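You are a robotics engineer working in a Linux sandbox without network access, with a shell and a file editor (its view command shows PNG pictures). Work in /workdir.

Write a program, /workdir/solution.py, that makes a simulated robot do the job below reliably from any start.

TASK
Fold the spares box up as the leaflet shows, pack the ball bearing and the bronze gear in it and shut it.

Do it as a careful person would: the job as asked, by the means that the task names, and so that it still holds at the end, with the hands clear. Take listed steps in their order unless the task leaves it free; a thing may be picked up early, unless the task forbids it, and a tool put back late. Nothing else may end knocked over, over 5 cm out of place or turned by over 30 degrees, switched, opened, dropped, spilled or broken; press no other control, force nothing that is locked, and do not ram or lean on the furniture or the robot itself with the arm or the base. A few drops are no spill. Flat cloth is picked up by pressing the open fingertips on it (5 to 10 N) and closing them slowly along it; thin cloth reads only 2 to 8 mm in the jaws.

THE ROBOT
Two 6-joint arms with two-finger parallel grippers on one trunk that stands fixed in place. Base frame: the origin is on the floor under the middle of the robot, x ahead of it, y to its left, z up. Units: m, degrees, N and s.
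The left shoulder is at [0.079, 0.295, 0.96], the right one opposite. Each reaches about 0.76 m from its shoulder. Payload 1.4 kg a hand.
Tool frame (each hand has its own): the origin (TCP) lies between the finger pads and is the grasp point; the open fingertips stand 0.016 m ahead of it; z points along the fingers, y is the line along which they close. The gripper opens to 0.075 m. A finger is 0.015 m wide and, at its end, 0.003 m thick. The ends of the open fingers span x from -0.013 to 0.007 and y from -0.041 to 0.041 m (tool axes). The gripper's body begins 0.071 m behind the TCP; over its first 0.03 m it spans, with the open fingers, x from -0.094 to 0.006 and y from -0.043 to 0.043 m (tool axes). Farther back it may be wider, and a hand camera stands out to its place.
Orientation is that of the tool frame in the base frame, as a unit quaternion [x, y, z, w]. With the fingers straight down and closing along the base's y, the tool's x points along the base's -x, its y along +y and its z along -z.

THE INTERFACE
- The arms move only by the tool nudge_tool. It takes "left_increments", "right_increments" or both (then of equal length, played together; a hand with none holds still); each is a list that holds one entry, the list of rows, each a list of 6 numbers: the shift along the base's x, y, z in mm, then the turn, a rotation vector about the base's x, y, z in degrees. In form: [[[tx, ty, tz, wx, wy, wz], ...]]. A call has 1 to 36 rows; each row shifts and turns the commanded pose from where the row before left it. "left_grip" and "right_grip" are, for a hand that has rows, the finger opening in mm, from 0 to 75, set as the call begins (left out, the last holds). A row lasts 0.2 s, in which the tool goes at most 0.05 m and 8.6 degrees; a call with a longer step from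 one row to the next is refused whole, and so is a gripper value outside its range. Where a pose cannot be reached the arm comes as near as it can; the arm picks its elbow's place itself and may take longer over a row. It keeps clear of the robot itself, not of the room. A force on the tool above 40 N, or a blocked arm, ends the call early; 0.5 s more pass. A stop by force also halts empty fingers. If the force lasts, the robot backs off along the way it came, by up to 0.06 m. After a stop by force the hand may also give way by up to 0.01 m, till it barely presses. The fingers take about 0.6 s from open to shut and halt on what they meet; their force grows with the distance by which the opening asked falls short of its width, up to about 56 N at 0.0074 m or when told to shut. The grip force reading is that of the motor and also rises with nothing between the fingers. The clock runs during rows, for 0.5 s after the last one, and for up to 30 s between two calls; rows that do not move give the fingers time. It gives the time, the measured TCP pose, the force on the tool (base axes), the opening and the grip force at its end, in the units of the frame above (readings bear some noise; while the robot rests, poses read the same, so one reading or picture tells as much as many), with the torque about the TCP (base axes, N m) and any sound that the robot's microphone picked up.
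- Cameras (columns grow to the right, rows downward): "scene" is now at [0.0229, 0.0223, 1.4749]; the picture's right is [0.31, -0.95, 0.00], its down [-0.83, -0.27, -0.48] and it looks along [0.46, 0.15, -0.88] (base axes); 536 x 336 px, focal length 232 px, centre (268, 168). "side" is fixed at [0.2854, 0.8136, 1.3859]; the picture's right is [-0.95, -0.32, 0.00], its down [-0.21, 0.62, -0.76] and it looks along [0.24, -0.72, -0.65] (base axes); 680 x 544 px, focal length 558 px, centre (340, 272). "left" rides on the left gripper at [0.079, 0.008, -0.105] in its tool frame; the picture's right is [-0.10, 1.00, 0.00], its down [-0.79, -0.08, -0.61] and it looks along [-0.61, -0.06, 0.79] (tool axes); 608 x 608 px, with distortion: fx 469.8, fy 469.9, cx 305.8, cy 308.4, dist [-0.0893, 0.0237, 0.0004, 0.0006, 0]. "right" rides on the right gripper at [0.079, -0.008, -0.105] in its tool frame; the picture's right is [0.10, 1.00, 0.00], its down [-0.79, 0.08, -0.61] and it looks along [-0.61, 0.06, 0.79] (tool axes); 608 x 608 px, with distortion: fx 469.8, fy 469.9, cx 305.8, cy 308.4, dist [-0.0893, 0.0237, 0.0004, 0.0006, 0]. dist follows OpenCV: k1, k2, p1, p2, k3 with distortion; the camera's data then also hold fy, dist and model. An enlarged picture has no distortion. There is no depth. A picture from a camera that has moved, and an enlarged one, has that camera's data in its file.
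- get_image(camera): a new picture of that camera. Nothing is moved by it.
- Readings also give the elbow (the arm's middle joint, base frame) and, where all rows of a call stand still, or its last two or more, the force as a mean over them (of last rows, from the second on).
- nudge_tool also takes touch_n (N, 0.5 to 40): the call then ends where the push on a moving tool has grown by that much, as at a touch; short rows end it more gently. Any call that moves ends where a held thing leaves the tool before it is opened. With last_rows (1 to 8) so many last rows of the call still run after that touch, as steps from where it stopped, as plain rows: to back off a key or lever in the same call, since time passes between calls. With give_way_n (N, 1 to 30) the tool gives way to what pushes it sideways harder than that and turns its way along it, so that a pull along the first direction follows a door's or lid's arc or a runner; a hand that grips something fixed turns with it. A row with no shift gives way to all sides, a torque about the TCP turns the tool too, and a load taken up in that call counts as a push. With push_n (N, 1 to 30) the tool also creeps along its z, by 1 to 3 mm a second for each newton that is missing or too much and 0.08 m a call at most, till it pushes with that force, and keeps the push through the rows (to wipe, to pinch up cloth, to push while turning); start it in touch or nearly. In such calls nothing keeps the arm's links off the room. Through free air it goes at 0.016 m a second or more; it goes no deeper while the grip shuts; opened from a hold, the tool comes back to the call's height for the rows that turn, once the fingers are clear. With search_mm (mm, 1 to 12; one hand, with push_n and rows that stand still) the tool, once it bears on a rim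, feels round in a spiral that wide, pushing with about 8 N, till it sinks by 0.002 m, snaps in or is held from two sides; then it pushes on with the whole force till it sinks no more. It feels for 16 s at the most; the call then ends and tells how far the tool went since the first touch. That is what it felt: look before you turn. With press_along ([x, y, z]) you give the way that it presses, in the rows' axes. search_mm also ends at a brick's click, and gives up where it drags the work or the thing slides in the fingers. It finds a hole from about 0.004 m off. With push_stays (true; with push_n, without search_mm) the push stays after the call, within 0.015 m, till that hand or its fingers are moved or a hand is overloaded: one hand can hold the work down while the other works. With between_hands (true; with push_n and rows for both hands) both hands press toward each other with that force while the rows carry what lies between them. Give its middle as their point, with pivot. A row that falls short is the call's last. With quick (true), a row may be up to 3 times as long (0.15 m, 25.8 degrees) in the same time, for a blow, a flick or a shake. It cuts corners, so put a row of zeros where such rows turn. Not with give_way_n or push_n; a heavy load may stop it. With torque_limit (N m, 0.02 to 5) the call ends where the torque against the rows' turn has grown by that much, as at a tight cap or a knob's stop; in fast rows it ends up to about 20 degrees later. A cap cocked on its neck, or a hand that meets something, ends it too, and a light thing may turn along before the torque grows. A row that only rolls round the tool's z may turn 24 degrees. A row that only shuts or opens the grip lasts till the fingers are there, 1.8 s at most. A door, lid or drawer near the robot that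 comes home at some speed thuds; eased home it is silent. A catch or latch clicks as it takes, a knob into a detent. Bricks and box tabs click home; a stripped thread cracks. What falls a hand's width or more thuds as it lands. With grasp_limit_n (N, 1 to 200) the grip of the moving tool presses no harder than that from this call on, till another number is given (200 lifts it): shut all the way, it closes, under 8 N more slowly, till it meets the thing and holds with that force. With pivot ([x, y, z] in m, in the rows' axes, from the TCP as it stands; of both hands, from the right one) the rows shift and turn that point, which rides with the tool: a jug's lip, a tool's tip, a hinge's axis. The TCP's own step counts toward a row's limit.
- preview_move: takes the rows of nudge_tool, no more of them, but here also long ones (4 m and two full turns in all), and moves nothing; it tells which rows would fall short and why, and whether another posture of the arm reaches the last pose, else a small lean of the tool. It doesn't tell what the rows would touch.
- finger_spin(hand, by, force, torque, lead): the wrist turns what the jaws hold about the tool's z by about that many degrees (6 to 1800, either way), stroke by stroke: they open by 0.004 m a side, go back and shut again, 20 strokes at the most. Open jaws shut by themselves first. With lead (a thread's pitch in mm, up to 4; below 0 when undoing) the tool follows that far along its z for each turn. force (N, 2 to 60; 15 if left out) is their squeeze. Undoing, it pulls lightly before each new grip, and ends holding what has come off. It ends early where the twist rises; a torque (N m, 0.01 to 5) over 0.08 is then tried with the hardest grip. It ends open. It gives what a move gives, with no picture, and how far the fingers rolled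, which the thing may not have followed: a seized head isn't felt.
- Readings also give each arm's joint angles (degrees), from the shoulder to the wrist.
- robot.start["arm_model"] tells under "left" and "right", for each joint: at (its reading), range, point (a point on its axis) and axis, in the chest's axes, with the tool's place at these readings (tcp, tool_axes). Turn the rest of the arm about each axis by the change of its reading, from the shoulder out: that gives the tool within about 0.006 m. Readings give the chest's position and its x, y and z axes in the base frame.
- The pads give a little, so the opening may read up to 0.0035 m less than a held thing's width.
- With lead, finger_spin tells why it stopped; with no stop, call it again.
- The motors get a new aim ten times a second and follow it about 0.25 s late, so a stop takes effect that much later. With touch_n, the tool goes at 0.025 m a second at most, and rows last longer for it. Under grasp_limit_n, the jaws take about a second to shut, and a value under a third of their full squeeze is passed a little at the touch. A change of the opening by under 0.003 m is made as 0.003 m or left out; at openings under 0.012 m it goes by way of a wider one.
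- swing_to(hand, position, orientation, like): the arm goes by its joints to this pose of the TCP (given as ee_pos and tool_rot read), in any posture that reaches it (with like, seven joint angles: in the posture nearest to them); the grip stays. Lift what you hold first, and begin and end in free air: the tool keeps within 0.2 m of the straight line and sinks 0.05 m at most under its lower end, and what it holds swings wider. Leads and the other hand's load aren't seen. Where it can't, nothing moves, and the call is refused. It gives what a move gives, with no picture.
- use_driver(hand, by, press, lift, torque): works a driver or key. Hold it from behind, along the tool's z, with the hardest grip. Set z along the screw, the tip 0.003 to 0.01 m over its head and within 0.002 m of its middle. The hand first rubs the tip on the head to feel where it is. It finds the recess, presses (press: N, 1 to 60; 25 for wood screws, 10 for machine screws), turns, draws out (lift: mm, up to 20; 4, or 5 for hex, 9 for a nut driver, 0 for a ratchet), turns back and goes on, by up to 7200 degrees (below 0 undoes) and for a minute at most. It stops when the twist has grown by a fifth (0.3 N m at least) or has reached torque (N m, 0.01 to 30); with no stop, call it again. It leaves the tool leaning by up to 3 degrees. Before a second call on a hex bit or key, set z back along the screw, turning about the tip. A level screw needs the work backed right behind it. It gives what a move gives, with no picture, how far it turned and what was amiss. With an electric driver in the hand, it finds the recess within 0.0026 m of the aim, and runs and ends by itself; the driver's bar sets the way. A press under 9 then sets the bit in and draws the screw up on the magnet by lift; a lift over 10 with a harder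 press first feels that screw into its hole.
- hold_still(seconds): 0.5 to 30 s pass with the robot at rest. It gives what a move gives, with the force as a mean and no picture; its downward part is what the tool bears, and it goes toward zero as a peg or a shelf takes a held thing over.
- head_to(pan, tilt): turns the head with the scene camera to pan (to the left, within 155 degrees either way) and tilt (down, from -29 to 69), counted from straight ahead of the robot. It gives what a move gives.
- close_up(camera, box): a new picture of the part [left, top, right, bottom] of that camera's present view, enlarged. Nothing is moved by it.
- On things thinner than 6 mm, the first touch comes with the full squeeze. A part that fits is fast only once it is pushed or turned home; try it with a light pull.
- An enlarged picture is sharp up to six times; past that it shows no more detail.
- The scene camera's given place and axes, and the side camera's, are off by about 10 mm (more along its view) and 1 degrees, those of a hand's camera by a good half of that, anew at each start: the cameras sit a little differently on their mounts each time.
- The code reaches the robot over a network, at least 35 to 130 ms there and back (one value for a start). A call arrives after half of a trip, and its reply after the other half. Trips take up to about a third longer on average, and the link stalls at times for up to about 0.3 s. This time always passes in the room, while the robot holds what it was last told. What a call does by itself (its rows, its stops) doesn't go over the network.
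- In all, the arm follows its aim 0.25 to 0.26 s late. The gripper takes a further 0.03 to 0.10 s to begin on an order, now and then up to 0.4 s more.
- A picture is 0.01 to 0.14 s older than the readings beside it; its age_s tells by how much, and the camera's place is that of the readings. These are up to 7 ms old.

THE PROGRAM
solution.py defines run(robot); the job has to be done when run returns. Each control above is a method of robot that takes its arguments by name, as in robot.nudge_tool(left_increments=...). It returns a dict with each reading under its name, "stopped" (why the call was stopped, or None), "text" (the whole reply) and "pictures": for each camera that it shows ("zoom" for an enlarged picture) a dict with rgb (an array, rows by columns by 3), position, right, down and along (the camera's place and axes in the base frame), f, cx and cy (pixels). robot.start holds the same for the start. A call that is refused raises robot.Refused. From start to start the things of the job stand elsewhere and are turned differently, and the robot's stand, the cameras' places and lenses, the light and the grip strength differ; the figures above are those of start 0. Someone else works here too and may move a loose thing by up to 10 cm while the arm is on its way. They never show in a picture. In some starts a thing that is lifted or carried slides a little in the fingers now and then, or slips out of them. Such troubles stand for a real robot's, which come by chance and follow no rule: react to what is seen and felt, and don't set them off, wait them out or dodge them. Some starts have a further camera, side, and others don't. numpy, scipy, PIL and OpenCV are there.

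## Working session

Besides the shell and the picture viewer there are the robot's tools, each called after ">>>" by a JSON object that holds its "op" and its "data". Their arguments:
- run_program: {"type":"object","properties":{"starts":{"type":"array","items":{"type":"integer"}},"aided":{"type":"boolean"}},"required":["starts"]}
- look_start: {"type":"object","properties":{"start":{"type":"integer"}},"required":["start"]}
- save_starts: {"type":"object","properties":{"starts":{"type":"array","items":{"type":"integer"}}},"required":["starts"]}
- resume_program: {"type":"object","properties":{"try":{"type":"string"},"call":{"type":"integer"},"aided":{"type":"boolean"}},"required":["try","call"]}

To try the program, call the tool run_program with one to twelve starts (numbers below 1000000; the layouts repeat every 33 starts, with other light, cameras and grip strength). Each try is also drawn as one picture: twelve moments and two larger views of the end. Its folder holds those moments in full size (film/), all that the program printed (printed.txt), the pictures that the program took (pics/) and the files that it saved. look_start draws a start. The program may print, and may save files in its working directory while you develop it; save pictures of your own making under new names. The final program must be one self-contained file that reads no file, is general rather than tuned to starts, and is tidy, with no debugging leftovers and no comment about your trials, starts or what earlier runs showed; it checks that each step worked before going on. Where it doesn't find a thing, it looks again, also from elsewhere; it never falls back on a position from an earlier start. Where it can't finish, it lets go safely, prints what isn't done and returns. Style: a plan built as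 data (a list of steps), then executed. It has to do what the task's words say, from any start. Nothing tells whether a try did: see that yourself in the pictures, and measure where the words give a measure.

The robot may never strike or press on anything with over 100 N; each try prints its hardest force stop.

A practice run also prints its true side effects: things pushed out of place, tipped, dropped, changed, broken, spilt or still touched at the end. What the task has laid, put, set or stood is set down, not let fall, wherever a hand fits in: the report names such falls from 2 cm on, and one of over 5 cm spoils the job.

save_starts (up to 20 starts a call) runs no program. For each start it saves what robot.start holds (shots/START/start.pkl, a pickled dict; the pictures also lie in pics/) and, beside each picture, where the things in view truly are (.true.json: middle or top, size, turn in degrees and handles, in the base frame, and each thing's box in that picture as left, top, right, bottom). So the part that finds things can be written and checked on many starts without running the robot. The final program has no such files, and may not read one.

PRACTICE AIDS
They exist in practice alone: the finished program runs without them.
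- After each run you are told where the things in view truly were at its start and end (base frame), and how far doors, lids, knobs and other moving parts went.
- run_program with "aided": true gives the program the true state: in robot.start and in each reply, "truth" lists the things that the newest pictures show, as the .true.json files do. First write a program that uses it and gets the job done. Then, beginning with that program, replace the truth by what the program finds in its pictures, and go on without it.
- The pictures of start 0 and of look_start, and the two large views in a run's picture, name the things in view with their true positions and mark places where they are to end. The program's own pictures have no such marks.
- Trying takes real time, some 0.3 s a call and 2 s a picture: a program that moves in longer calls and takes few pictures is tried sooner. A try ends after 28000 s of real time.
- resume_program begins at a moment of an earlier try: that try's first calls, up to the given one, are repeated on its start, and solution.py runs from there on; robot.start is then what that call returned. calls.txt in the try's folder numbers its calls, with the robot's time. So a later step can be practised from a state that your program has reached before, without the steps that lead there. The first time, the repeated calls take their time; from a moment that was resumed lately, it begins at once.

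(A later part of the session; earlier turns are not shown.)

```bash
cd /workdir; sed -n 1,400p dev/g_ops.py
```

```text
# ---------------------------------------------------------------- paths on the card

SPRING = 0.54                          # share of its deepest fold that a crease keeps
LOW_FOLD = 62                          # a panel that seems to be folded by less may in truth lie much lower
MOMENT = 1.4                           # N mm that a crease resists with, per mm of its length
DRAG = 11                              # N with which the card is pressed to slide it
# Stages of raising the front wall: angles of the wall, its top and the inner wall; how far the finger reaches past the
# edge; the jaws' opening; the hand's outward lean; the force inward and downward.
RAISING = (((9, 10, 9), 9, 0, 22, (2.8, -1)), ((21, 11, 10), 12, 0, 20, (2.8, -0.5)), ((36, 12, 11), 15, 0, 17, (2.3, 0)),
           ((54, 12, 11), 19, 20, 15, (2.2, 0)), ((74, 10, 10), 23, 42, 17, (1.8, 0.3)), ((90, 12, 11), 24, 42, 19, (2.2, 1.3)))
# Stages of turning the inner wall down: the outer fingertip, out from the front wall and up; the jaws' opening, lean and
# force. The first pushes near the crease, which bends the top first. The jaws shut only when they are down near the tabs.
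TURNING = ((20, 44, 42, 20, (5, 4.5)), (7, 38, 38, 16, (2.5, 5.5)), (1.5, 34, 34, 11, (1.5, 6)), (0, 28, 30, 7, (1, 6.5)),
           (0, 22, 26, 4, (0.5, 7)), (0, 16, 26, 3, (0, 8)), (0, 11, 26, 2, (0, 7)), (0, 11, 19, 2, (0, 2)), (0, 11, 7.8, 2, (0, 2)))
# Stages of the lid's way: the back wall's angle, the lid's, and how far from the lid's crease the finger pushes.
SHUTTING = ((48, 4, 100), (62, 8, 70), (77, 10, 48), (90, 12, 38), (90, 30, 44), (90, 48, 58), (90, 58, 74), (90, 64, 88))
WALL_HEIGHT = 49.5
TUCK_GAP = 41                          # opening of the jaws that straddle the crease of the lid's flap
PAD = vec(-3, 0, -9)                   # where the pads hold a thing, from the middle of the fingertips
SIDES = ["right side", "left side"]
WINGS = ["right lid wing", "left lid wing"]
FRONT_EARS = ["left front ear", "right front ear"]
BACK_EARS = ["left back ear", "right back ear"]

# How a job is to be done: its rating, the working hand, that hand's path and the path's number, the other hand's path.
Choice = namedtuple("Choice", "score side path number second", defaults=(-9, None, None, None, None))


def other(side):
    return HANDS[1 - HANDS.index(side)]


def best_of(choices, enough=np.inf):
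    best = Choice()
    for choice in choices:
        best = max(best, choice, key=lambda choice: choice.score)
        if best.score >= enough:
            break
    return best


def leaning(R):
    return np.degrees(np.arccos(np.clip(-R[..., 2, 2], -1, 1)))


def grid(*ranges):
    return [a.ravel().astype(float) for a in np.meshgrid(*ranges)]


def stacked(ways):
    """Waypoints, each given for many paths, as arrays over the paths and their waypoints."""
    count = max(len(way[0]) for way in ways)
    return [np.stack([np.broadcast_to((*way, NO_LOAD)[k], (count, *shape)) for way in ways], 1)
            for k, shape in enumerate([(3,), (3, 3), (6,)])]


def backed(way, by=70, rise=1.0):
    """A waypoint in free air, back along the fingers and upward."""
    p, R = way[:2]
    return p + by * unit(rise * EZ - R[..., 2]), R


def crease_moment(name):
    _, low, high = extent(name)
    return MOMENT * (high - low)


def bending(name, rest, angle):
    """The moment that it takes to fold a crease from its angle of rest on to this one."""
    return crease_moment(name) * np.clip((angle - rest) / (rest / SPRING - rest + 8) - rest / 250, 0, 1)


def lowest_corner(R):
    """The lower corner of a fingertip, from its middle."""
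    return R[..., 0] * np.where(R[..., 2, :1] > 0, FIN_EDGE[0], FIN_FRONT)


def spanning(box, name, s, level, angle, force=0, rise=0, shift=0):
    """Waypoints of jaws that span a panel from its crease to its edge, one finger on the card and one beside it,
    and turn with it."""
    origin, axes = box.crease(name)
    turn = rot(-angle * axes[:, 1])
    R = turn @ rot(np.degrees(2.7 / span(name)) * axes[:, 1]) @ level
    middle = vecs(span(name) / 2, s, 0.1) @ axes.T - lowest_corner(level)[..., 2:] * EZ
    p = origin + middle @ turn.T + rise * EZ + shift * axes[:, 0]
    if not angle:
        return p, R, push(-force * EZ, lowest_corner(R))
    bending = np.r_[0, 0, 0, -min(angle / 13, 1) * crease_moment(name) * axes[:, 1]]
    return p, R, push(-force * EZ - axes[:, 0], (vecs(0, s, 0) @ axes.T - middle @ turn.T + lowest_corner(R)) * [1, 1, 0] - (p * EZ)) + bending


def clamping(box, name, r, s, slant, flip):
    """Jaws round a panel, their tips r from its crease and s along it; slant turns the fingers in its plane."""
    origin, axes = box.panel(name)
    R = hand_axes(-vecs(cosd(slant), sind(slant), 0), vecs(-flip * sind(slant), flip * cosd(slant), 0))
    return origin + vecs(r, s, 0) @ axes.T, axes @ R


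def pushing(box, name, about, overlap, s, R, moment=0, thrust=0, gap=0):
    """Waypoints at which the (inner) finger reaches so far past a panel's edge and pushes it from outside to fold the
    crease named by about, with a thrust toward that crease; and by what angle the finger overhangs the edge."""
    origin, axes = box.panel(name)
    hinge, ground = box.crease(about)
    edge = origin + vecs(span(name), s, -CARD / 2) @ axes.T
    rise = np.degrees(np.arctan2(-axes[2, 0], -axes[2, 2])) + 180
    upright = axes @ rot(-max(90 - rise, 0) * EY if rise < 300 else (rise - 450) * EY)
    points = finger_points(0, 1)
    if gap:
        points[:, 1] = np.minimum(points[:, 1], 0) - gap / 2
    mirror = vecs(1, np.sign(R[..., 1] @ cross(axes[:, 1], EZ) + 1e-9), 1)
    points = points * mirror[:, None] @ inverse(R) @ upright
    tip = points[:, finger_points(0, 1)[:, 2] == 0, 0].min(1)

    def leads(overlap):
        return points[..., 2] - 3 * np.maximum(points[..., 0] - tip[:, None] - overlap, 0)

    lead = leads(overlap).max(1)
    weight = np.exp(leads(overlap) - lead[:, None])
    contact = (points * weight[..., None]).sum(1) / weight.sum(1)[:, None]
    p = edge - vecs(overlap + tip, contact[:, 1], lead) @ upright.T
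    contact = contact @ upright.T
    lever = p + contact - hinge
    lever -= ground[:, 1] * (lever @ ground[:, 1])[:, None]
    force = moment * cross(lever, ground[:, 1]) / dot(lever, lever)[:, None] - thrust * unit(lever)
    return (p, R, push(force, contact)), np.degrees(np.arctan2(leads(overlap + 6).max(1) - leads(overlap - 3).max(1), 9))


def touching(box, name, r, s, R):
    """Where shut fingers touch a panel's outer face with their tips r from its crease: the fingertips' place, the point
    of touch from there, and how far that is from the crease."""
    origin, axes = box.panel(name)
    skin = FINGER_SKIN @ (inverse(R) @ axes).astype(np.float32)
    lead = skin[..., 2] - 2 * np.maximum(skin[..., 0] + r - span(name), 0)
    weight = np.exp(lead - lead.max(1, keepdims=True))
    contact = (weight[:, None] @ skin)[:, 0] / weight.sum(1)[:, None]
    return origin + vecs(r, s - contact[:, 1], -CARD / 2 - lead.max(1)) @ axes.T, contact @ axes.T, r + contact[:, 0]


def passing(obstacles, feet, width):
    """How far a thing whose foot goes along these places keeps from what is not below it, once it has been lifted."""
    way = np.concatenate([np.linspace(a, b, 12) for a, b in zip(feet[1:], feet[2:])])[:, None]
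    return np.where(obstacles[:, 2] > way[..., 2] - 4, norm((obstacles - way)[..., :2]), 99).min() - width / 2


class Hands:
    """What the hands can do with the box and the loose things. Each job has a method that plans it and one that does it."""

    def __init__(self, rig):
        self.rig, self.box, self.table, self.things, self.shunned = rig, None, None, {}, []

    def obstacles(self, box, touched):
        """Points of the raised panels and the loose things: those to keep clear of, and those that may be touched."""
        return [np.concatenate([box.raised_points([name for name in PANELS if (name in touched) == which])]
                               + [place + thing_points(name) for name, place in self.things.items() if (name in touched) == which])
                for which in (False, True)]

    def ways(self, side, ways, gaps, boxes, touched, merit=1, **options):
        """Rate paths of a hand; those that begin like one that has failed rate lower."""
        p, R, load = stacked(ways)
        failures = sum((norm(rotvec(R[:, 1] @ failed.T)) < 22) * (hand == side) for hand, failed in self.shunned)
        merit = np.minimum(merit, np.where(failures, 0.7 ** failures, np.inf))
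        return Ways(self.rig.arms[side], self, p, R, load, gaps, boxes, touched, merit, **options)

    def shun(self, choice):
        if choice.side:
            self.shunned.append((choice.side, choice.path[1][1]))

    def withdraw(self):
        """Let go and take both hands up and away, wherever they are."""
        for side, arm in sorted(self.rig.arms.items(), key=lambda item: -item[1].pose()[0][2]):
            p, R = arm.pose()
            arm.trim = np.zeros(6)
            for ways in ([(p, R)], [(p + max(75 - p[2], 15) * EZ, R)]):
                try:
                    self.rig.go(side, *ways, speed=80, grip=min(arm.gap + 14, 75) if arm.gap > 1 else None)
                except Failed:
                    pass
            self.park(side)

    def park(self, *sides, poses=PARKED):
        self.rig.travel({side: self.rig.arms[side].solve(*poses[side]) for side in sides or HANDS})
        for side in sides or HANDS:
            if not self.rig.arms[side].exact:
                self.rig.renew(side)

    def enter(self, side, way, gap):
        self.rig.travel({side: self.rig.arms[side].solve(*way[:2])}, {side: gap})

    def alone(self, works):
        """The better hand for a job."""
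        return best_of(Choice(ways.score[0], ways.side, ways.path(0), ways.index[0]) for ways in map(works, HANDS) if len(ways.score))

    def pair(self, holds, works):
        """The same, with the other hand holding."""
        best = Choice()
        for worker in sorted(map(works, HANDS), key=lambda ways: -ways.score[:40].sum()):
            if best.score < 0.9 and len(worker.score) and worker.score[0] > best.score:
                holder = holds(other(worker.side))
                score, i, k = best_pair(holder, worker) if len(holder.score) else (-9, 0, 0)
                if score > best.score:
                    best = Choice(score, worker.side, worker.path(k), worker.index[k], holder.path(i))
        return best

    # ---- holding the card down

    def holds(self, side, spots, boxes, force=15, height=CARD, touched=(), lean=0):
        """Ways to press shut fingers on one of these spots of the base, best with this lean toward the lid."""
        R = np.tile(HOLDS, (len(spots), 1, 1))
        corner = lowest(R)
        p = np.repeat([self.box.at("base", x, y, height) for x, y in spots], len(HOLDS), 0) - corner
        way = p, R, push(-force * EZ, corner)
        return self.ways(side, [backed(way)] + [way] * len(boxes) + [backed(way)], 0, boxes[:1] + boxes + boxes[-1:], touched,
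                         merit=1.2 - leaning(rot(lean * rot_z(self.box.yaw)[:, 0]) @ R) / 80)

    def press(self, side, path):
        p, R, load = path[1]
        self.enter(side, path[0], 0)
        self.rig.go(side, (p + 5 * EZ, R), within=2)
        self.rig.go(side, (p, R), (p, R, load), speed=14)

    def lift(self, side, path):
        p, R = self.rig.arms[side].pose()
        self.rig.go(side, (p, path[-1][1]), (p + 8 * EZ, path[-1][1]), path[-1])
        self.park(side)

    # ---- sliding the box

    def drags(self, side, boxes):
        """Ways to press the open fingers on the card and slide it through these places."""
        spots = [(0, y, CARD) for y in (0, 190) if y == 0 or self.box.edge_height("lid") < 4]
        spot, heading, lean = grid(range(len(spots)), np.arange(0, 360, 15), np.arange(-30, 31, 10))
        level = rot_z(heading) @ rot(vecs(0, lean, 0)) @ down(0)
        places = np.array(spots)[spot.astype(int)] - lowest_corner(level)
        ways = [(box.centre + places @ rot_z(box.yaw).T, rot_z(box.yaw) @ level) for box in boxes]
        slide = 0.45 * unit(boxes[-1].centre - boxes[0].centre)
        pressed = [(p, R, push(DRAG * (slide * (k > 0) - EZ), lowest_corner(R))) for k, (p, R) in enumerate(ways)]
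        support = [(p[:, 0] - 38 * np.abs(R[:, 0, 1]) - self.table.front - 5) / 15 for p, R in ways]
        return self.ways(side, [backed(ways[0])] + pressed + [backed(ways[-1])], 75, boxes[:1] + boxes + boxes[-1:], (),
                         merit=np.min(support + [1.25 - np.abs(lean) / 80 - spot / 10], 0), keep=1)

    def carries(self, side, name, boxes):
        """Ways to grip a standing wall and slide the box by it through these places."""
        r, s, flip, slant = grid((span(name) * 0.45,), (0, 25, -25), (1, -1), np.arange(-32, 33, 8))
        ways = [clamping(box, name, r, s, slant, flip) for box in boxes]
        ways = [backed(ways[0]), ways[0]] + [(*way, push(-2 * EZ)) for way in ways[1:]] + [backed(ways[-1])]
        return self.ways(side, ways, [34] + [3] * len(boxes) + [26], boxes[:1] + boxes + boxes[-1:], carried(name),
                         merit=1.25 - np.abs(s) / 200 - np.abs(slant) / 120, keep=1)

    def latched(self):
        return self.box.angles["front wall"] > 80

    def standing(self):
        return [name for name in SIDES if self.box.angles[name] > 65]

    def plan_slide(self, goal):
        boxes = [self.box.toward(goal, share) for share in np.linspace(0, 1, 4)]
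        if self.standing():
            return best_of(self.alone(lambda side: self.carries(side, name, boxes)) for name in self.standing())
        return self.alone(lambda side: self.drags(side, boxes))

    def slide(self, choice):
        rig, side, path = self.rig, choice.side, choice.path
        if self.standing():
            self.enter(side, path[0], 34)
            rig.go(side, path[1], within=1.5)
            rig.grip(side, 0, grasp_limit_n=200)
            rig.go(side, *path[2:-1], speed=70)
            rig.follow(side, path[-2:-1], most=2)
            rig.go(side, path[-2])
            rig.grip(side, 26)
            rig.go(side, path[-1])
        else:
            self.enter(side, path[0], 75)
            rig.go(side, (path[1][0] + 7 * EZ, path[1][1]), within=2)
            rig.go(side, path[1][:2], path[1], speed=14)
            rig.go(side, *path[2:-1], speed=50)
            p, R, load = path[-2]
            for _ in range(2):
                behind = (p - rig.arms[side].pose()[0]) * [1, 1, 0]
                if norm(behind) > 4:
                    load = load + push(min(0.2, 3 / norm(behind)) * behind)
                    rig.go(side, (p, R, load))
            p, R = rig.arms[side].pose()
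            rig.go(side, (p, R, push(-DRAG * EZ)), (p, R), (p + 8 * EZ, R), path[-1])
        self.park(side)

    # ---- picking a flat panel off the table

    @staticmethod
    def middle(name):
        return 13 * PANELS[name][2][0] * ("wing" in name)

    def pinch_holds(self, name):
        """Places along a crease, and level hands that close across it."""
        s, heading, lean = grid((0, 22, -22), (90, -90), (-8, -4, 0, 4, 8))
        level = self.box.crease(name)[1] @ rot(vecs(lean, 0, 0)) @ rot_z(heading) @ down(0)
        return s + self.middle(name), level, 1.2 - np.abs(lean) / 25 - np.abs(s) / 200

    def pinches(self, side, name, top):
        s, level, merit = self.pinch_holds(name)
        ways = [spanning(self.box, name, s, level, angle, force) for angle, force in ((0, 14), (top / 2, 10), (top, 5))]
        boxes = [self.box.folded({name: angle}) for angle in (0, 0, top / 2, top, top / 2)]
        return self.ways(side, [backed(ways[0])] + ways + [backed(ways[0], 80)], span(name) + vec(10, 0, 0, 0, 20), boxes,
                         carried(name), merit=merit, keep=1)

    def tighten(self, side, least, steps):
        """Shut the jaws in their smallest steps till they squeeze."""
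        arm = self.rig.arms[side]
        for _ in range(steps):
            if arm.squeeze < least:
                self.rig.grip(side, arm.opening - 3.05, rows=2)
        return arm.squeeze > 2

    def plan_pinch(self, name):
        """The more the hand can roll, the better. The choice's second part is that angle."""
        def rolled(top):
            choice = self.alone(lambda side: self.pinches(side, name, top))
            return choice._replace(score=min(choice.score + 0.3 * (choice.score > 0.3), (top - 10) / 36), second=top)

        return best_of(map(rolled, (52, 44, 38, 33, 28, 24)[2 * (name == "inner wall"):]), 0.77)

    def lift_edge(self, side, name, s, level, top):
        """Pinch a flat panel between a finger pressed on it and one at its edge, and turn it up."""
        rig, arm, gap = self.rig, self.rig.arms[side], span(name)

        def at(angle, force=0, **more):
            return spanning(self.box, name, s, level, angle, force, **more)

        rig.go(side, at(0, rise=max(4, self.box.edge_height(name)), shift=-3), within=1.5, grip=gap + 18, grasp_limit_n=200)
        with suppress(Failed):
            rig.go(side, at(0, shift=-3), at(0, 9, shift=-3), speed=12)
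            for opening in gap + vec(12.6, 7.3, 2):
                rig.go(side, at(0, 9, shift=-5), grip=opening)
            shift = (arm.pose()[0] - at(0)[0]) @ self.box.crease(name)[1][:, 0]
            rig.go(side, at(0, 20, shift=shift), speed=12)
            held = self.tighten(side, 4, 3)
            for angle, force, least in ((2, 20, 11), (13, 19, 7), (28, 17, 5), (top, 27 - top / 3, 0)):
                if held:
                    rig.go(side, at(angle, force, shift=shift), speed=30)
                    held = self.tighten(side, least, 1)
        p, R = arm.pose()
        rig.go(side, (p + 3 * EZ, R), rest=1, grip=gap + 6)
        rig.go(side, (p + 14 * EZ, R), at(0, rise=32), grip=gap + 10)

    def pinch(self, name, choice):
        s, level = [part[choice.number] for part in self.pinch_holds(name)[:2]]
        self.enter(choice.side, choice.path[0], span(name) + 18)
        self.lift_edge(choice.side, name, s, level, choice.second)
        self.rig.go(choice.side, choice.path[-1])
        self.park(choice.side)

    # ---- folding a panel over

    def folds(self, side, name, top):
        """Ways to push a panel whose edge is off the table over to this angle, and to let it come back."""
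        R, s, start = HOLDS, self.middle(name), self.box.angles[name]
        if start < LOW_FOLD:
            start = np.clip(start, np.degrees(np.arcsin(10 / span(name))), 22)
        bite = min(span(name) * sind(start) - 1, 16)
        angles = [start, *np.linspace(start + 16, top, 2 + int((top - start) / 22)), 0.75 * top, SPRING * top - 15]
        boxes = [self.box.folded({name: angle}) for angle in angles]
        first, overhang = pushing(boxes[0], name, name, bite, s, R)
        ways = [(first[0] + 6 * self.box.crease(name)[1][:, 0], R)]
        for box, angle in zip(boxes[1:], angles[1:]):
            moment = 0.85 * bending(name, start, angle)
            thrust = moment / span(name) / np.tan(np.radians(np.clip(angle + 12 - overhang, 20, 90)))
            ways.append(pushing(box, name, name, np.interp(angle, (55, 95), (bite, 13)), s, R, moment, thrust[:, None])[0])
        ways = [backed(ways[0])] + ways[:-2] + [way[:2] for way in ways[-2:]] + [backed(ways[-1], 60, 3)]
        return self.ways(side, ways, 0, boxes[:1] + boxes + [self.box.folded({name: SPRING * top})], carried(name),
                         merit=np.minimum(np.minimum(start + 8 - overhang, 3 * (bite - 3)) / 12, 1.3 - leaning(R) / 80))

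    def plan_fold(self, name, top):
        parent, crease, out, _ = PANELS[name]
        depth = 130 if "side" in name else 122
        along = vec(-out[1], out[0])
        spots = [crease + (self.middle(name) + s) * along - far * vec(*out) for s in (0, 25, -25) for far in (depth, depth - 14)]
        boxes = [self.box, self.box.folded({name: 90})]
        return self.pair(lambda side: self.holds(side, spots, boxes, 17), lambda side: self.folds(side, name, top))

    def fold(self, name, top, dwell, choice):
        _, side, path, _, hold = choice
        rig = self.rig
        self.press(other(side), hold)
        self.enter(side, path[0], 0)
        rig.go(side, path[1], within=1.5)
        for way in path[2:-3]:
            rig.follow(side, [way], speed=30, most=4)
        p, R, load = path[-4]
        inward, force = self.box.folded({name: top}).panel(name)[1][:, 2], load
        for _ in range(5 * (dwell > 1)):
            behind = (p - rig.arms[side].pose()[0]) @ inward
            if behind > 1:
                force = force + push(min(0.3 * behind, 2) * inward)
                rig.follow(side, [(p, R, force)], most=5)
        rig.go(side, (p, R, 0.6 * force))
        rig.wait(dwell)
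        rig.arms[side].trim = np.zeros(6)
        rig.go(side, *path[-3:])
        self.park(side)
        self.lift(other(side), hold)
```

```bash
cd /workdir; sed -n 400,724p dev/g_ops.py
```

```text
        self.lift(other(side), hold)

    # ---- the ears and the front wall

    def ear_sweeps(self, side, name, top):
        """Ways to push an ear round with the shut fingers, so low down at first that its wall stays as it is."""
        wall, start = PANELS[name][0], self.box.angles[name]
        angles = [start - 14, *np.linspace(start + 16, top, 6), 0.8 * top, SPRING * top - 14]
        boxes = [self.box.folded({name: angle, wall: self.box.angles[wall] + 14 * min(cosd(angle), 0)}) for angle in angles]
        ways, merit, length = [], [1.3 - leaning(HOLDS) / 100], extent(name)[0]
        above = [(55 * box.panel(wall)[1][:, 0]) for box in (boxes[0], boxes[-1])]
        for box, angle in zip(boxes, angles):
            origin, axes = box.panel(name)
            up = np.sign(axes[2, 1])
            r, h, n = np.moveaxis(FINGER_SKIN @ (inverse(HOLDS) @ axes).astype(np.float32), -1, 0)
            r, h = r + length - 11, h * up + 10
            lead = n - 2 * np.max([r - length, h - 43, 0.9 * (h - 33) + 0.45 * (r - length), 0 * r], 0)
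            weight = np.exp(lead - lead.max(1, keepdims=True))
            r, h = [(part * weight).sum(1) / weight.sum(1) for part in (r, h)]
            p = origin + vecs(length - 11, -13 * up, -CARD / 2 - lead.max(1)) @ axes.T
            p += np.maximum(8 - p[:, 2:] - lowest_corner(HOLDS)[:, 2:], 0) * up * axes[:, 1]
            ways.append((p, HOLDS, push(85 / r[:, None] * axes[:, 2] * (0 < len(ways) < 7))))
            merit += [(r - 22) / 10, (0.85 - h / r * cosd(max(angle, 0))) / 0.3]
        return self.ways(side, [(ways[0][0] + above[0], HOLDS)] + ways + [(ways[-1][0] + above[1], HOLDS)], 0,
                         [self.box] * 2 + boxes[1:] + [self.box.folded({name: SPRING * top})], [name] + carried("front wall"),
                         merit=np.min(merit, 0))

    def plan_ear(self, name):
        spots = [(x, -np.sign(PANELS[name][1][1]) * far) for x in (0, 40, -40) for far in (40, 100)]
        return self.pair(lambda side: self.holds(side, spots, [self.box]), lambda side: self.ear_sweeps(side, name, 145))

    def fold_ear(self, choice):
        _, side, path, _, hold = choice
        rig = self.rig
        self.press(other(side), hold)
        self.enter(side, path[0], 0)
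        rig.settle(side, within=2.5)
        rig.go(side, path[1], within=2)
        for way in path[2:-3]:
            rig.follow(side, [way], most=3)
        rig.wait(15)
        rig.arms[side].trim = np.zeros(6)
        rig.go(side, *path[-3:])
        self.park(side)
        self.lift(other(side), hold)

    def front_hands(self):
        """Places along the front crease, and hands that close across it, by how far they lean outward."""
        s, heading, slant = grid((0, 10, -10), (90, -90), np.arange(-12, 13, 6))
        axes = self.box.crease("front wall")[1]
        return (s, lambda lean: axes @ rot(vecs(0, lean, 0)) @ rot(vecs(slant, 0, 0)) @ rot_z(heading) @ down(0),
                1.25 - np.abs(slant) / 40 - np.abs(s) / 100)

    def front_box(self, wall, top, inner):
        return self.box.folded({"front wall": wall, "wall top": top, "inner wall": inner})

    def roll_stages(self):
        """The stages of RAISING and TURNING that are still ahead. A wall that has sprung back curled is pushed upright
        by the outer finger instead."""
        wall, top, inner = [self.box.angles[name] for name in carried("front wall")]
        if top + inner > 72:
            righting = [(39 * cosd(angle), 1 + 39 * sind(angle), 75, 30, (force, 0))
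                        for angle, force in zip(np.linspace(wall, 90, 3), (0.5, 2.5, 4))]
            return [], [*righting, (0, 40, 55, 30, (4, 0)), (0, 40, 37, 30, (4, 1)), (0, 37, 34, 20, (3, 3)), *TURNING[2:]]
        inner = max(inner, 10 - top)
        return [((angles[0], top + angles[1], inner + 1.4 * angles[2]), *rest) for angles, *rest in RAISING if angles[0] > wall + 6], TURNING

    def roll_gaps(self):
        return [stage[2] for stages in self.roll_stages() for stage in stages]

    def front_rolls(self, side):
        """Ways to push the front wall up, turn the inner wall over the ears, shut the jaws on both and press on their top."""
        s, hand, merit = self.front_hands()
        origin, axes = self.box.crease("front wall")
        (raising, turning), gaps, boxes, ways = self.roll_stages(), self.roll_gaps(), [], []
        for angles, overlap, gap, lean, (inward, downward) in raising:
            boxes.append(self.front_box(*angles))
            way = pushing(boxes[-1], "inner wall", "front wall", overlap, s, hand(lean), gap=gap)[0]
            ways.append((*way[:2], push(-inward * axes[:, 0] - downward * EZ)))
        for out, high, gap, lean, (inward, downward) in turning:
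            boxes.append(self.front_box(90, 65, np.interp(high, (28, 44), (110, 15))))
            middle = vecs(out + CARD / 2 - gap / 2 * cosd(lean), s, high - CARD / 2 + gap / 2 * sind(lean))
            ways.append((origin + middle @ axes.T, hand(lean), push(-inward * axes[:, 0] - downward * EZ)))
        p, R = ways[0][:2]
        if raising:
            overlap = min(14, self.box.at("inner wall", 0, -170, 0)[2] - 2)
            p = pushing(self.box, "inner wall", "front wall", overlap, s, R, gap=gaps[0])[0][0]
        first = p + (7 * unit(axes[:, 0] + (gaps[0] > 0) * EZ) if raising else 16 * axes[:, 0]), R
        p, R = ways[-1][:2]
        corner = lowest(R)
        top = p - (p + corner)[:, 2:] * EZ + WALL_HEIGHT * EZ, R, push(-20 * EZ, corner)
        return self.ways(side, [backed(first), first] + ways + [top, backed(top, 40)], gaps[:1] * 2 + gaps + [0, 0],
                         [self.box] * 2 + boxes + boxes[-1:] * 2, carried("front wall") + FRONT_EARS, merit=merit)

    def plan_roll(self):
        spots = [(x, y) for x in (0, 30, -30) for y in (30, 50)]
        return self.pair(lambda side: self.holds(side, spots, [self.box], lean=20), self.front_rolls)

    def roll(self, choice):
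        _, side, path, _, hold = choice
        rig, arm, (p, R, _), gaps = self.rig, self.rig.arms[side], path[1], self.roll_gaps()
        inward = -self.box.crease("front wall")[1][:, 0]
        self.press(other(side), hold)
        self.enter(side, path[0], gaps[0])
        rig.go(side, (p + 5 * EZ, R), within=2)
        rig.go(side, path[1], within=1.5)
        rig.go(side, (p + 10 * inward, R, push(2 * inward)), speed=20)
        stages = list(zip(path[2:-2], gaps))
        for way, gap in stages[:-2]:
            with suppress(Slipped):
                rig.follow(side, [way], grip=gap, most=3, speed=40)
        for most in (5, 7):
            if arm.pose()[0][2] > way[0][2] + 2.5:
                with suppress(Slipped):
                    rig.follow(side, [way] * 2, most=most)
        arm.trim = np.zeros(6)
        for way, gap in stages[-2:] + stages[-1:]:
            with suppress(Slipped):
                rig.follow(side, [way], grip=gap, most=2, speed=30)
        (p, R), clamped, arm.trim = arm.pose(), 6 < arm.gap < 12, np.zeros(6)
        with suppress(Slipped):
            rig.go(side, (p - 3 * EZ, R, push(-22 * EZ * clamped)), (p - 3 * EZ, R), speed=20)
        with suppress(Slipped):
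            rig.go(side, (p, R), grip=max(30, arm.gap + 14))
        top, R, load = path[-2]
        top = top + ((p - top) @ inward + 2.5) * inward
        rig.go(side, (top + 9 * EZ - 2.5 * inward, R), speed=90)
        if clamped:
            rig.go(side, (top + 5 * EZ, R), grip=0, within=1.3)
            rig.go(side, (top, R), (top, R, load), speed=25, rest=2)
        self.lift(side, path)
        self.lift(other(side), hold)

    def plan_seat(self, x):
        return self.alone(lambda side: self.holds(side, [(x, -71.5)], [self.box], 20, WALL_HEIGHT, carried("front wall") + FRONT_EARS))

    def seat(self, choice):
        self.press(choice.side, choice.path)
        self.rig.wait(2)
        self.lift(choice.side, choice.path)

    # ---- the lid

    def lid_lifts(self, side, top):
        """Ways to raise the back wall by the lid's flap. The flap is bent back a little, which keeps the lid straight."""
        r, s, flip, slant = grid((17,), (0, 22, -22), (1, -1), np.arange(-32, 33, 8))
        flap, start = self.box.angles["lid flap"], self.box.angles["back wall"]
        walls = [*np.linspace(start, top, 5), 0.7 * top, 0.45 * top]
        bends = [0, 7, 14, 20, 24, 12, 0]
        boxes = [self.box.folded({"back wall": wall, "lid": self.box.angles["lid"] + bend / 5, "lid flap": flap - bend})
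                 for wall, bend in zip(walls, bends)]
        ways = [(*clamping(box, "lid flap", r, s, slant, flip), push(min(bend / 10, 1.5) * box.panel("lid")[1][:, 2]))
                for box, bend in zip(boxes, bends)]
        return self.ways(side, [backed(ways[0])] + ways + [backed(ways[-1], 60, 0)], [40] + [3] * len(boxes) + [30],
                         boxes[:1] + boxes + boxes[-1:], ["lid flap"], merit=1.25 - np.abs(s) / 200 - np.abs(slant) / 120)

    def plan_lift(self):
        """The higher the lid can be taken, the better."""
        def lifted(top):
            choice = self.pair(lambda side: self.holds(side, spots, [self.box]), lambda side: self.lid_lifts(side, top))
            return choice._replace(score=min(choice.score, (top - 44) / 30))

        spots = [(x, y) for x in (0, 30, -30) for y in (-10, -30, -45)]
        return best_of(map(lifted, (74, 66)), 0.73)

    def lift_lid(self, choice):
        _, side, path, _, hold = choice
        rig = self.rig
        self.press(other(side), hold)
        self.enter(side, path[0], 40)
        rig.go(side, path[1], within=1.5)
        rig.grip(side, 0, grasp_limit_n=200)
        for way in path[2:-3]:
            rig.go(side, way, speed=70)
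        rig.wait(12)
        rig.go(side, *path[-3:-1], speed=90)
        rig.grip(side, 30)
        rig.go(side, path[-1])
        self.park(side)
        self.lift(other(side), hold)

    def lid_stages(self):
        """The stages of SHUTTING that are still ahead."""
        return [stage for stage in SHUTTING if stage[0] > min(self.box.angles["back wall"] + 8, 89)]

    def lid_sweeps(self, side):
        """Ways to push the back wall upright and the lid over with the shut fingers, and then to stand them behind the box."""
        s, twist, slant, apart, low, high = grid((0, 25, -25), np.arange(-180, 180, 15), (-24, -12, 0, 12, 24), (11, 22, 35), (34, 44), (56, 68, 80))
        wall, lid = self.box.angles["back wall"], self.box.angles["lid"]
        first = wall, lid, np.interp(wall + lid, (30, 70), (122, 60))
        stages = [(wall, max(lid, min(first[1] + 10, 64)), r) for wall, lid, r in self.lid_stages()]
        axes = self.box.crease("back wall")[1]
        hand = rot(vecs(slant, 0, 0)) @ rot_z(twist) @ down(0)
        ways, boxes, merit = [], [], [1.3 - np.abs(s) / 150 - np.abs(slant) / 120]
        for k, (wall, lid, r) in enumerate([first] + stages):
            boxes.append(self.box.folded({"back wall": wall, "lid": lid}))
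            R = axes @ rot(vecs(0, 90 - np.clip(wall + lid - apart, low + max(45 - wall - lid, 0), high), 0)) @ hand
            p, contact, reach = touching(boxes[-1], "lid", r, s, R)
            inward = boxes[-1].panel("lid")[1][:, 2]
            force = 230 / (reach + 45 * (lid < 20)) * (k > 0)
            ways.append((p - 12 * inward * (k == 0), R, push(force[:, None] * inward, contact)))
            merit.append((25 + 99 * (wall + lid < 60) + r - reach) / 15)
        post = touching(boxes[-1], "back wall", 0, s, R)[0]
        post -= (post[:, 2:] + lowest_corner(R)[:, 2:]) * EZ + axes[:, 0]
        ways += [(p - 12 * inward, R), (post + 14 * axes[:, 0] + 68 * EZ, R), (post + 9 * axes[:, 0] + 3 * EZ, R),
                 (post, R, push(-14 * EZ, lowest_corner(R)))]
        return self.ways(side, [backed(ways[0], 190 - first[2], 0)] + ways + [(post + 25 * axes[:, 0] + 70 * EZ, R)], 0,
                         boxes[:1] + boxes + boxes[-1:] * 5, carried("back wall") + BACK_EARS, merit=np.min(merit, 0))

    def tucks(self, side):
        """Ways to stand the open jaws against the front wall, and then to hold the lid down with the inner finger
        while the outer one pushes the flap in."""
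        s, twist, slant, lean = grid((0, 18, -18), (80, 90, 100, -80, -90, -100), np.arange(-24, 25, 8), (12, 16, 20))
        axes = self.box.crease("front wall")[1]
        R = axes @ rot(vecs(0, lean, 0)) @ rot(vecs(slant, 0, 0)) @ rot_z(twist) @ down(0)
        across = R[..., 1] * np.sign(R[..., 1] @ axes[:, 0])[:, None] * (TUCK_GAP + 1)
        inner = lowest_corner(R) - across / 2
        ways = [(self.box.at("base", 0, y, z) + np.outer(s, axes[:, 1]) - inner, R) for y, z in ((-90, 33), (-82, 33), (-112, 50), (-108, 138))]
        boxes = [self.box.folded({"back wall": 90.5, "lid": lid}) for lid in (45, 64, 64, 64)]
        rest = self.box.angles["lid flap"]
        for lid, flap, rise, downward, inward in ((64, 0, 20, 0, 0), (67, 0, 0, 1, 0), (67, 86, 0, 1, 2), (67, 108, 0, 1, 4.5),
                                                  (80, 107, 0, 3, 4.5), (80, 0, 3, 0, 0), (90, 0, 0, 6, 0)):
            boxes.append(self.box.folded({"back wall": 90.5, "lid": lid, "lid flap": max(flap, rest, 90 * (lid > 70))}))
            origin, frame = boxes[-1].panel("lid")
            r = span("lid") + 1.5 - across @ frame[:, 0] + (across @ frame[:, 2] - 1.5) * cosd(flap) / sind(flap) if flap else 128
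            ways.append((origin + vecs(r, -s, -CARD / 2 - rise) @ frame.T - inner, R,
                         push(downward * frame[:, 2], inner) + push(-inward * frame[:, 0], inner + across)))
        return self.ways(side, [backed(ways[0])] + ways + [backed(ways[-1])], TUCK_GAP, [self.box] + boxes + boxes[-1:],
                         carried("front wall") + FRONT_EARS + ["lid", "lid flap"],
                         merit=1.3 - np.abs(s) / 100 - np.abs(slant) / 80 - np.abs(cosd(twist)) - np.abs(lean - 16) / 80)

    def plan_shut(self):
        return self.pair(self.tucks, self.lid_sweeps)

    def shut(self, choice):
        _, side, path, _, tuck = choice
        rig, helper, arm = self.rig, other(side), self.rig.arms[other(side)]
        *sweep, off, above, behind, post, away = path
        over, landed, half, tucked, lowered, loosed, home, clear = tuck[5:]
        self.enter(helper, tuck[0], TUCK_GAP)
        rig.go(helper, tuck[1], within=2)
        rig.go(helper, tuck[2], speed=20)
        self.enter(side, sweep[0], 0)
        rig.go(side, sweep[1], within=2.5)
        for way in sweep[2:] + sweep[-1:]:
            rig.follow(side, [way], most=2, speed=60)
        rig.arms[side].trim /= 3
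        rig.go(side, sweep[-1])
        rig.go(helper, *tuck[3:5], over, within=1.5)
        rig.follow(helper, [landed] * 2, most=2, speed=30)
        rig.arms[side].trim = np.zeros(6)
        rig.go(side, off, above, behind, within=1.5)
        rig.go(side, (post[0] + 2 * EZ, post[1]), post, speed=15)
        rig.follow(helper, [half], most=4, speed=30)
        for most in (4, 6, 8):
            rig.follow(helper, [tucked] * 3 + [lowered] * 3, most=most, speed=30)
            if arm.pose()[0][2] < lowered[0][2] + 7:
                break
            arm.trim = np.zeros(6)
        else:
            raise Failed("the lid's flap does not go in")
        arm.trim = np.zeros(6)
        rig.follow(helper, [loosed] * 2, most=2, speed=30)
        rig.follow(helper, [home] * 2, most=3, speed=30)
        rig.go(side, post[:2], behind, away)
        self.park(side)
        rig.wait(25)
        arm.trim = np.zeros(6)
        rig.go(helper, home[:2], (home[0] + 8 * EZ, home[1]), clear, speed=60)
        self.park(helper)

    # ---- moving the loose things

    def takes(self, side, name, routes):
        """Ways to grip a thing from above, carry it level along one of these routes of its foot, and set it down."""
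        width, routes = THINGS[name][0], np.array(routes)
        heading, lean, route, turn = grid(np.arange(-180, 180, 15), np.arange(-40, 41, 10), range(len(routes)), np.arange(-60, 61, 30))
        first, count = rot_z(heading) @ rot(vecs(0, lean, 0)) @ down(0), routes.shape[1]
        ways = []
        for k, share in enumerate(np.clip(np.linspace(-0.4, 1.4, count), 0, 1)):
            R = rot_z(share * turn) @ first
            ways.append((routes[route.astype(int), k] - (R @ PAD) * [1, 1, 0] + (3.2 - lowest_corner(R)[:, 2:]) * EZ, R))
        others = {other: place for other, place in self.things.items() if other != name}
        obstacles = np.concatenate([self.box.raised_points(PANELS), [[0, 0, 0]]] + [place + thing_points(other) for other, place in others.items()])
        rooms = vec(*(passing(obstacles, feet, width) for feet in routes))
        ways = [(ways[0][0] + 60 * EZ, first)] + ways + [(ways[-1][0] + 60 * EZ, R)]
        return self.ways(side, ways, [75, 75] + [width] * (count - 2) + [width + 9] * 2, [self.box] * len(ways), [name], keep=1,
                         merit=np.minimum(1.3 - np.abs(lean) / 70 - np.abs(turn) / 300 - route / 30, rooms[route.astype(int)] / 3))

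    def plan_take(self, name, routes):
        return self.alone(lambda side: self.takes(side, name, routes)) if routes else Choice()

    def take(self, name, sees, choice):
        """Move a thing. sees gives its place from a picture and a rectangle to search."""
        rig, side, arm = self.rig, choice.side, self.rig.arms[choice.side]
        hover, (p, R, _), raised, *carry, (end, level, _), away = choice.path
        width, place, weight = THINGS[name][0], self.things[name], push(3 * EZ)
        self.enter(side, hover, 75)
        rig.settle(side, within=2.5)
        found = sees(rig.hand_view(side), place - 45, place + 45)
        if found is None or norm(found - place) > 22:
            raise Failed(f"the {name} is not where it was")
        p = p + found - place
        rig.go(side, (p + 24 * EZ, R), within=2)
        rig.go(side, (p, R), within=1.5)
        rig.grip(side, 0, rows=6, grasp_limit_n=200)
        if abs(arm.gap - width) > 8:
            raise Failed(f"the jaws have missed the {name}")
        try:
            rig.go(side, (raised[0] + found - place, raised[1], weight), within=3)
            for way in carry:
                rig.go(side, (*way[:2], weight), speed=110)
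            rig.settle(side, within=2)
            rig.go(side, (end + 8 * EZ, level, weight), within=2)
        except Slipped:
            raise
        except Failed:
            (*end, _), level = arm.pose()
            end = vec(*end, p[2])
        rig.go(side, (end, level, weight), (end, level, push(-3 * EZ)), speed=20)
        rig.grip(side, width + 9)
        rig.go(side, (end + 20 * EZ, level), (end + away[0] - choice.path[-2][0], level))
        self.park(side)
```

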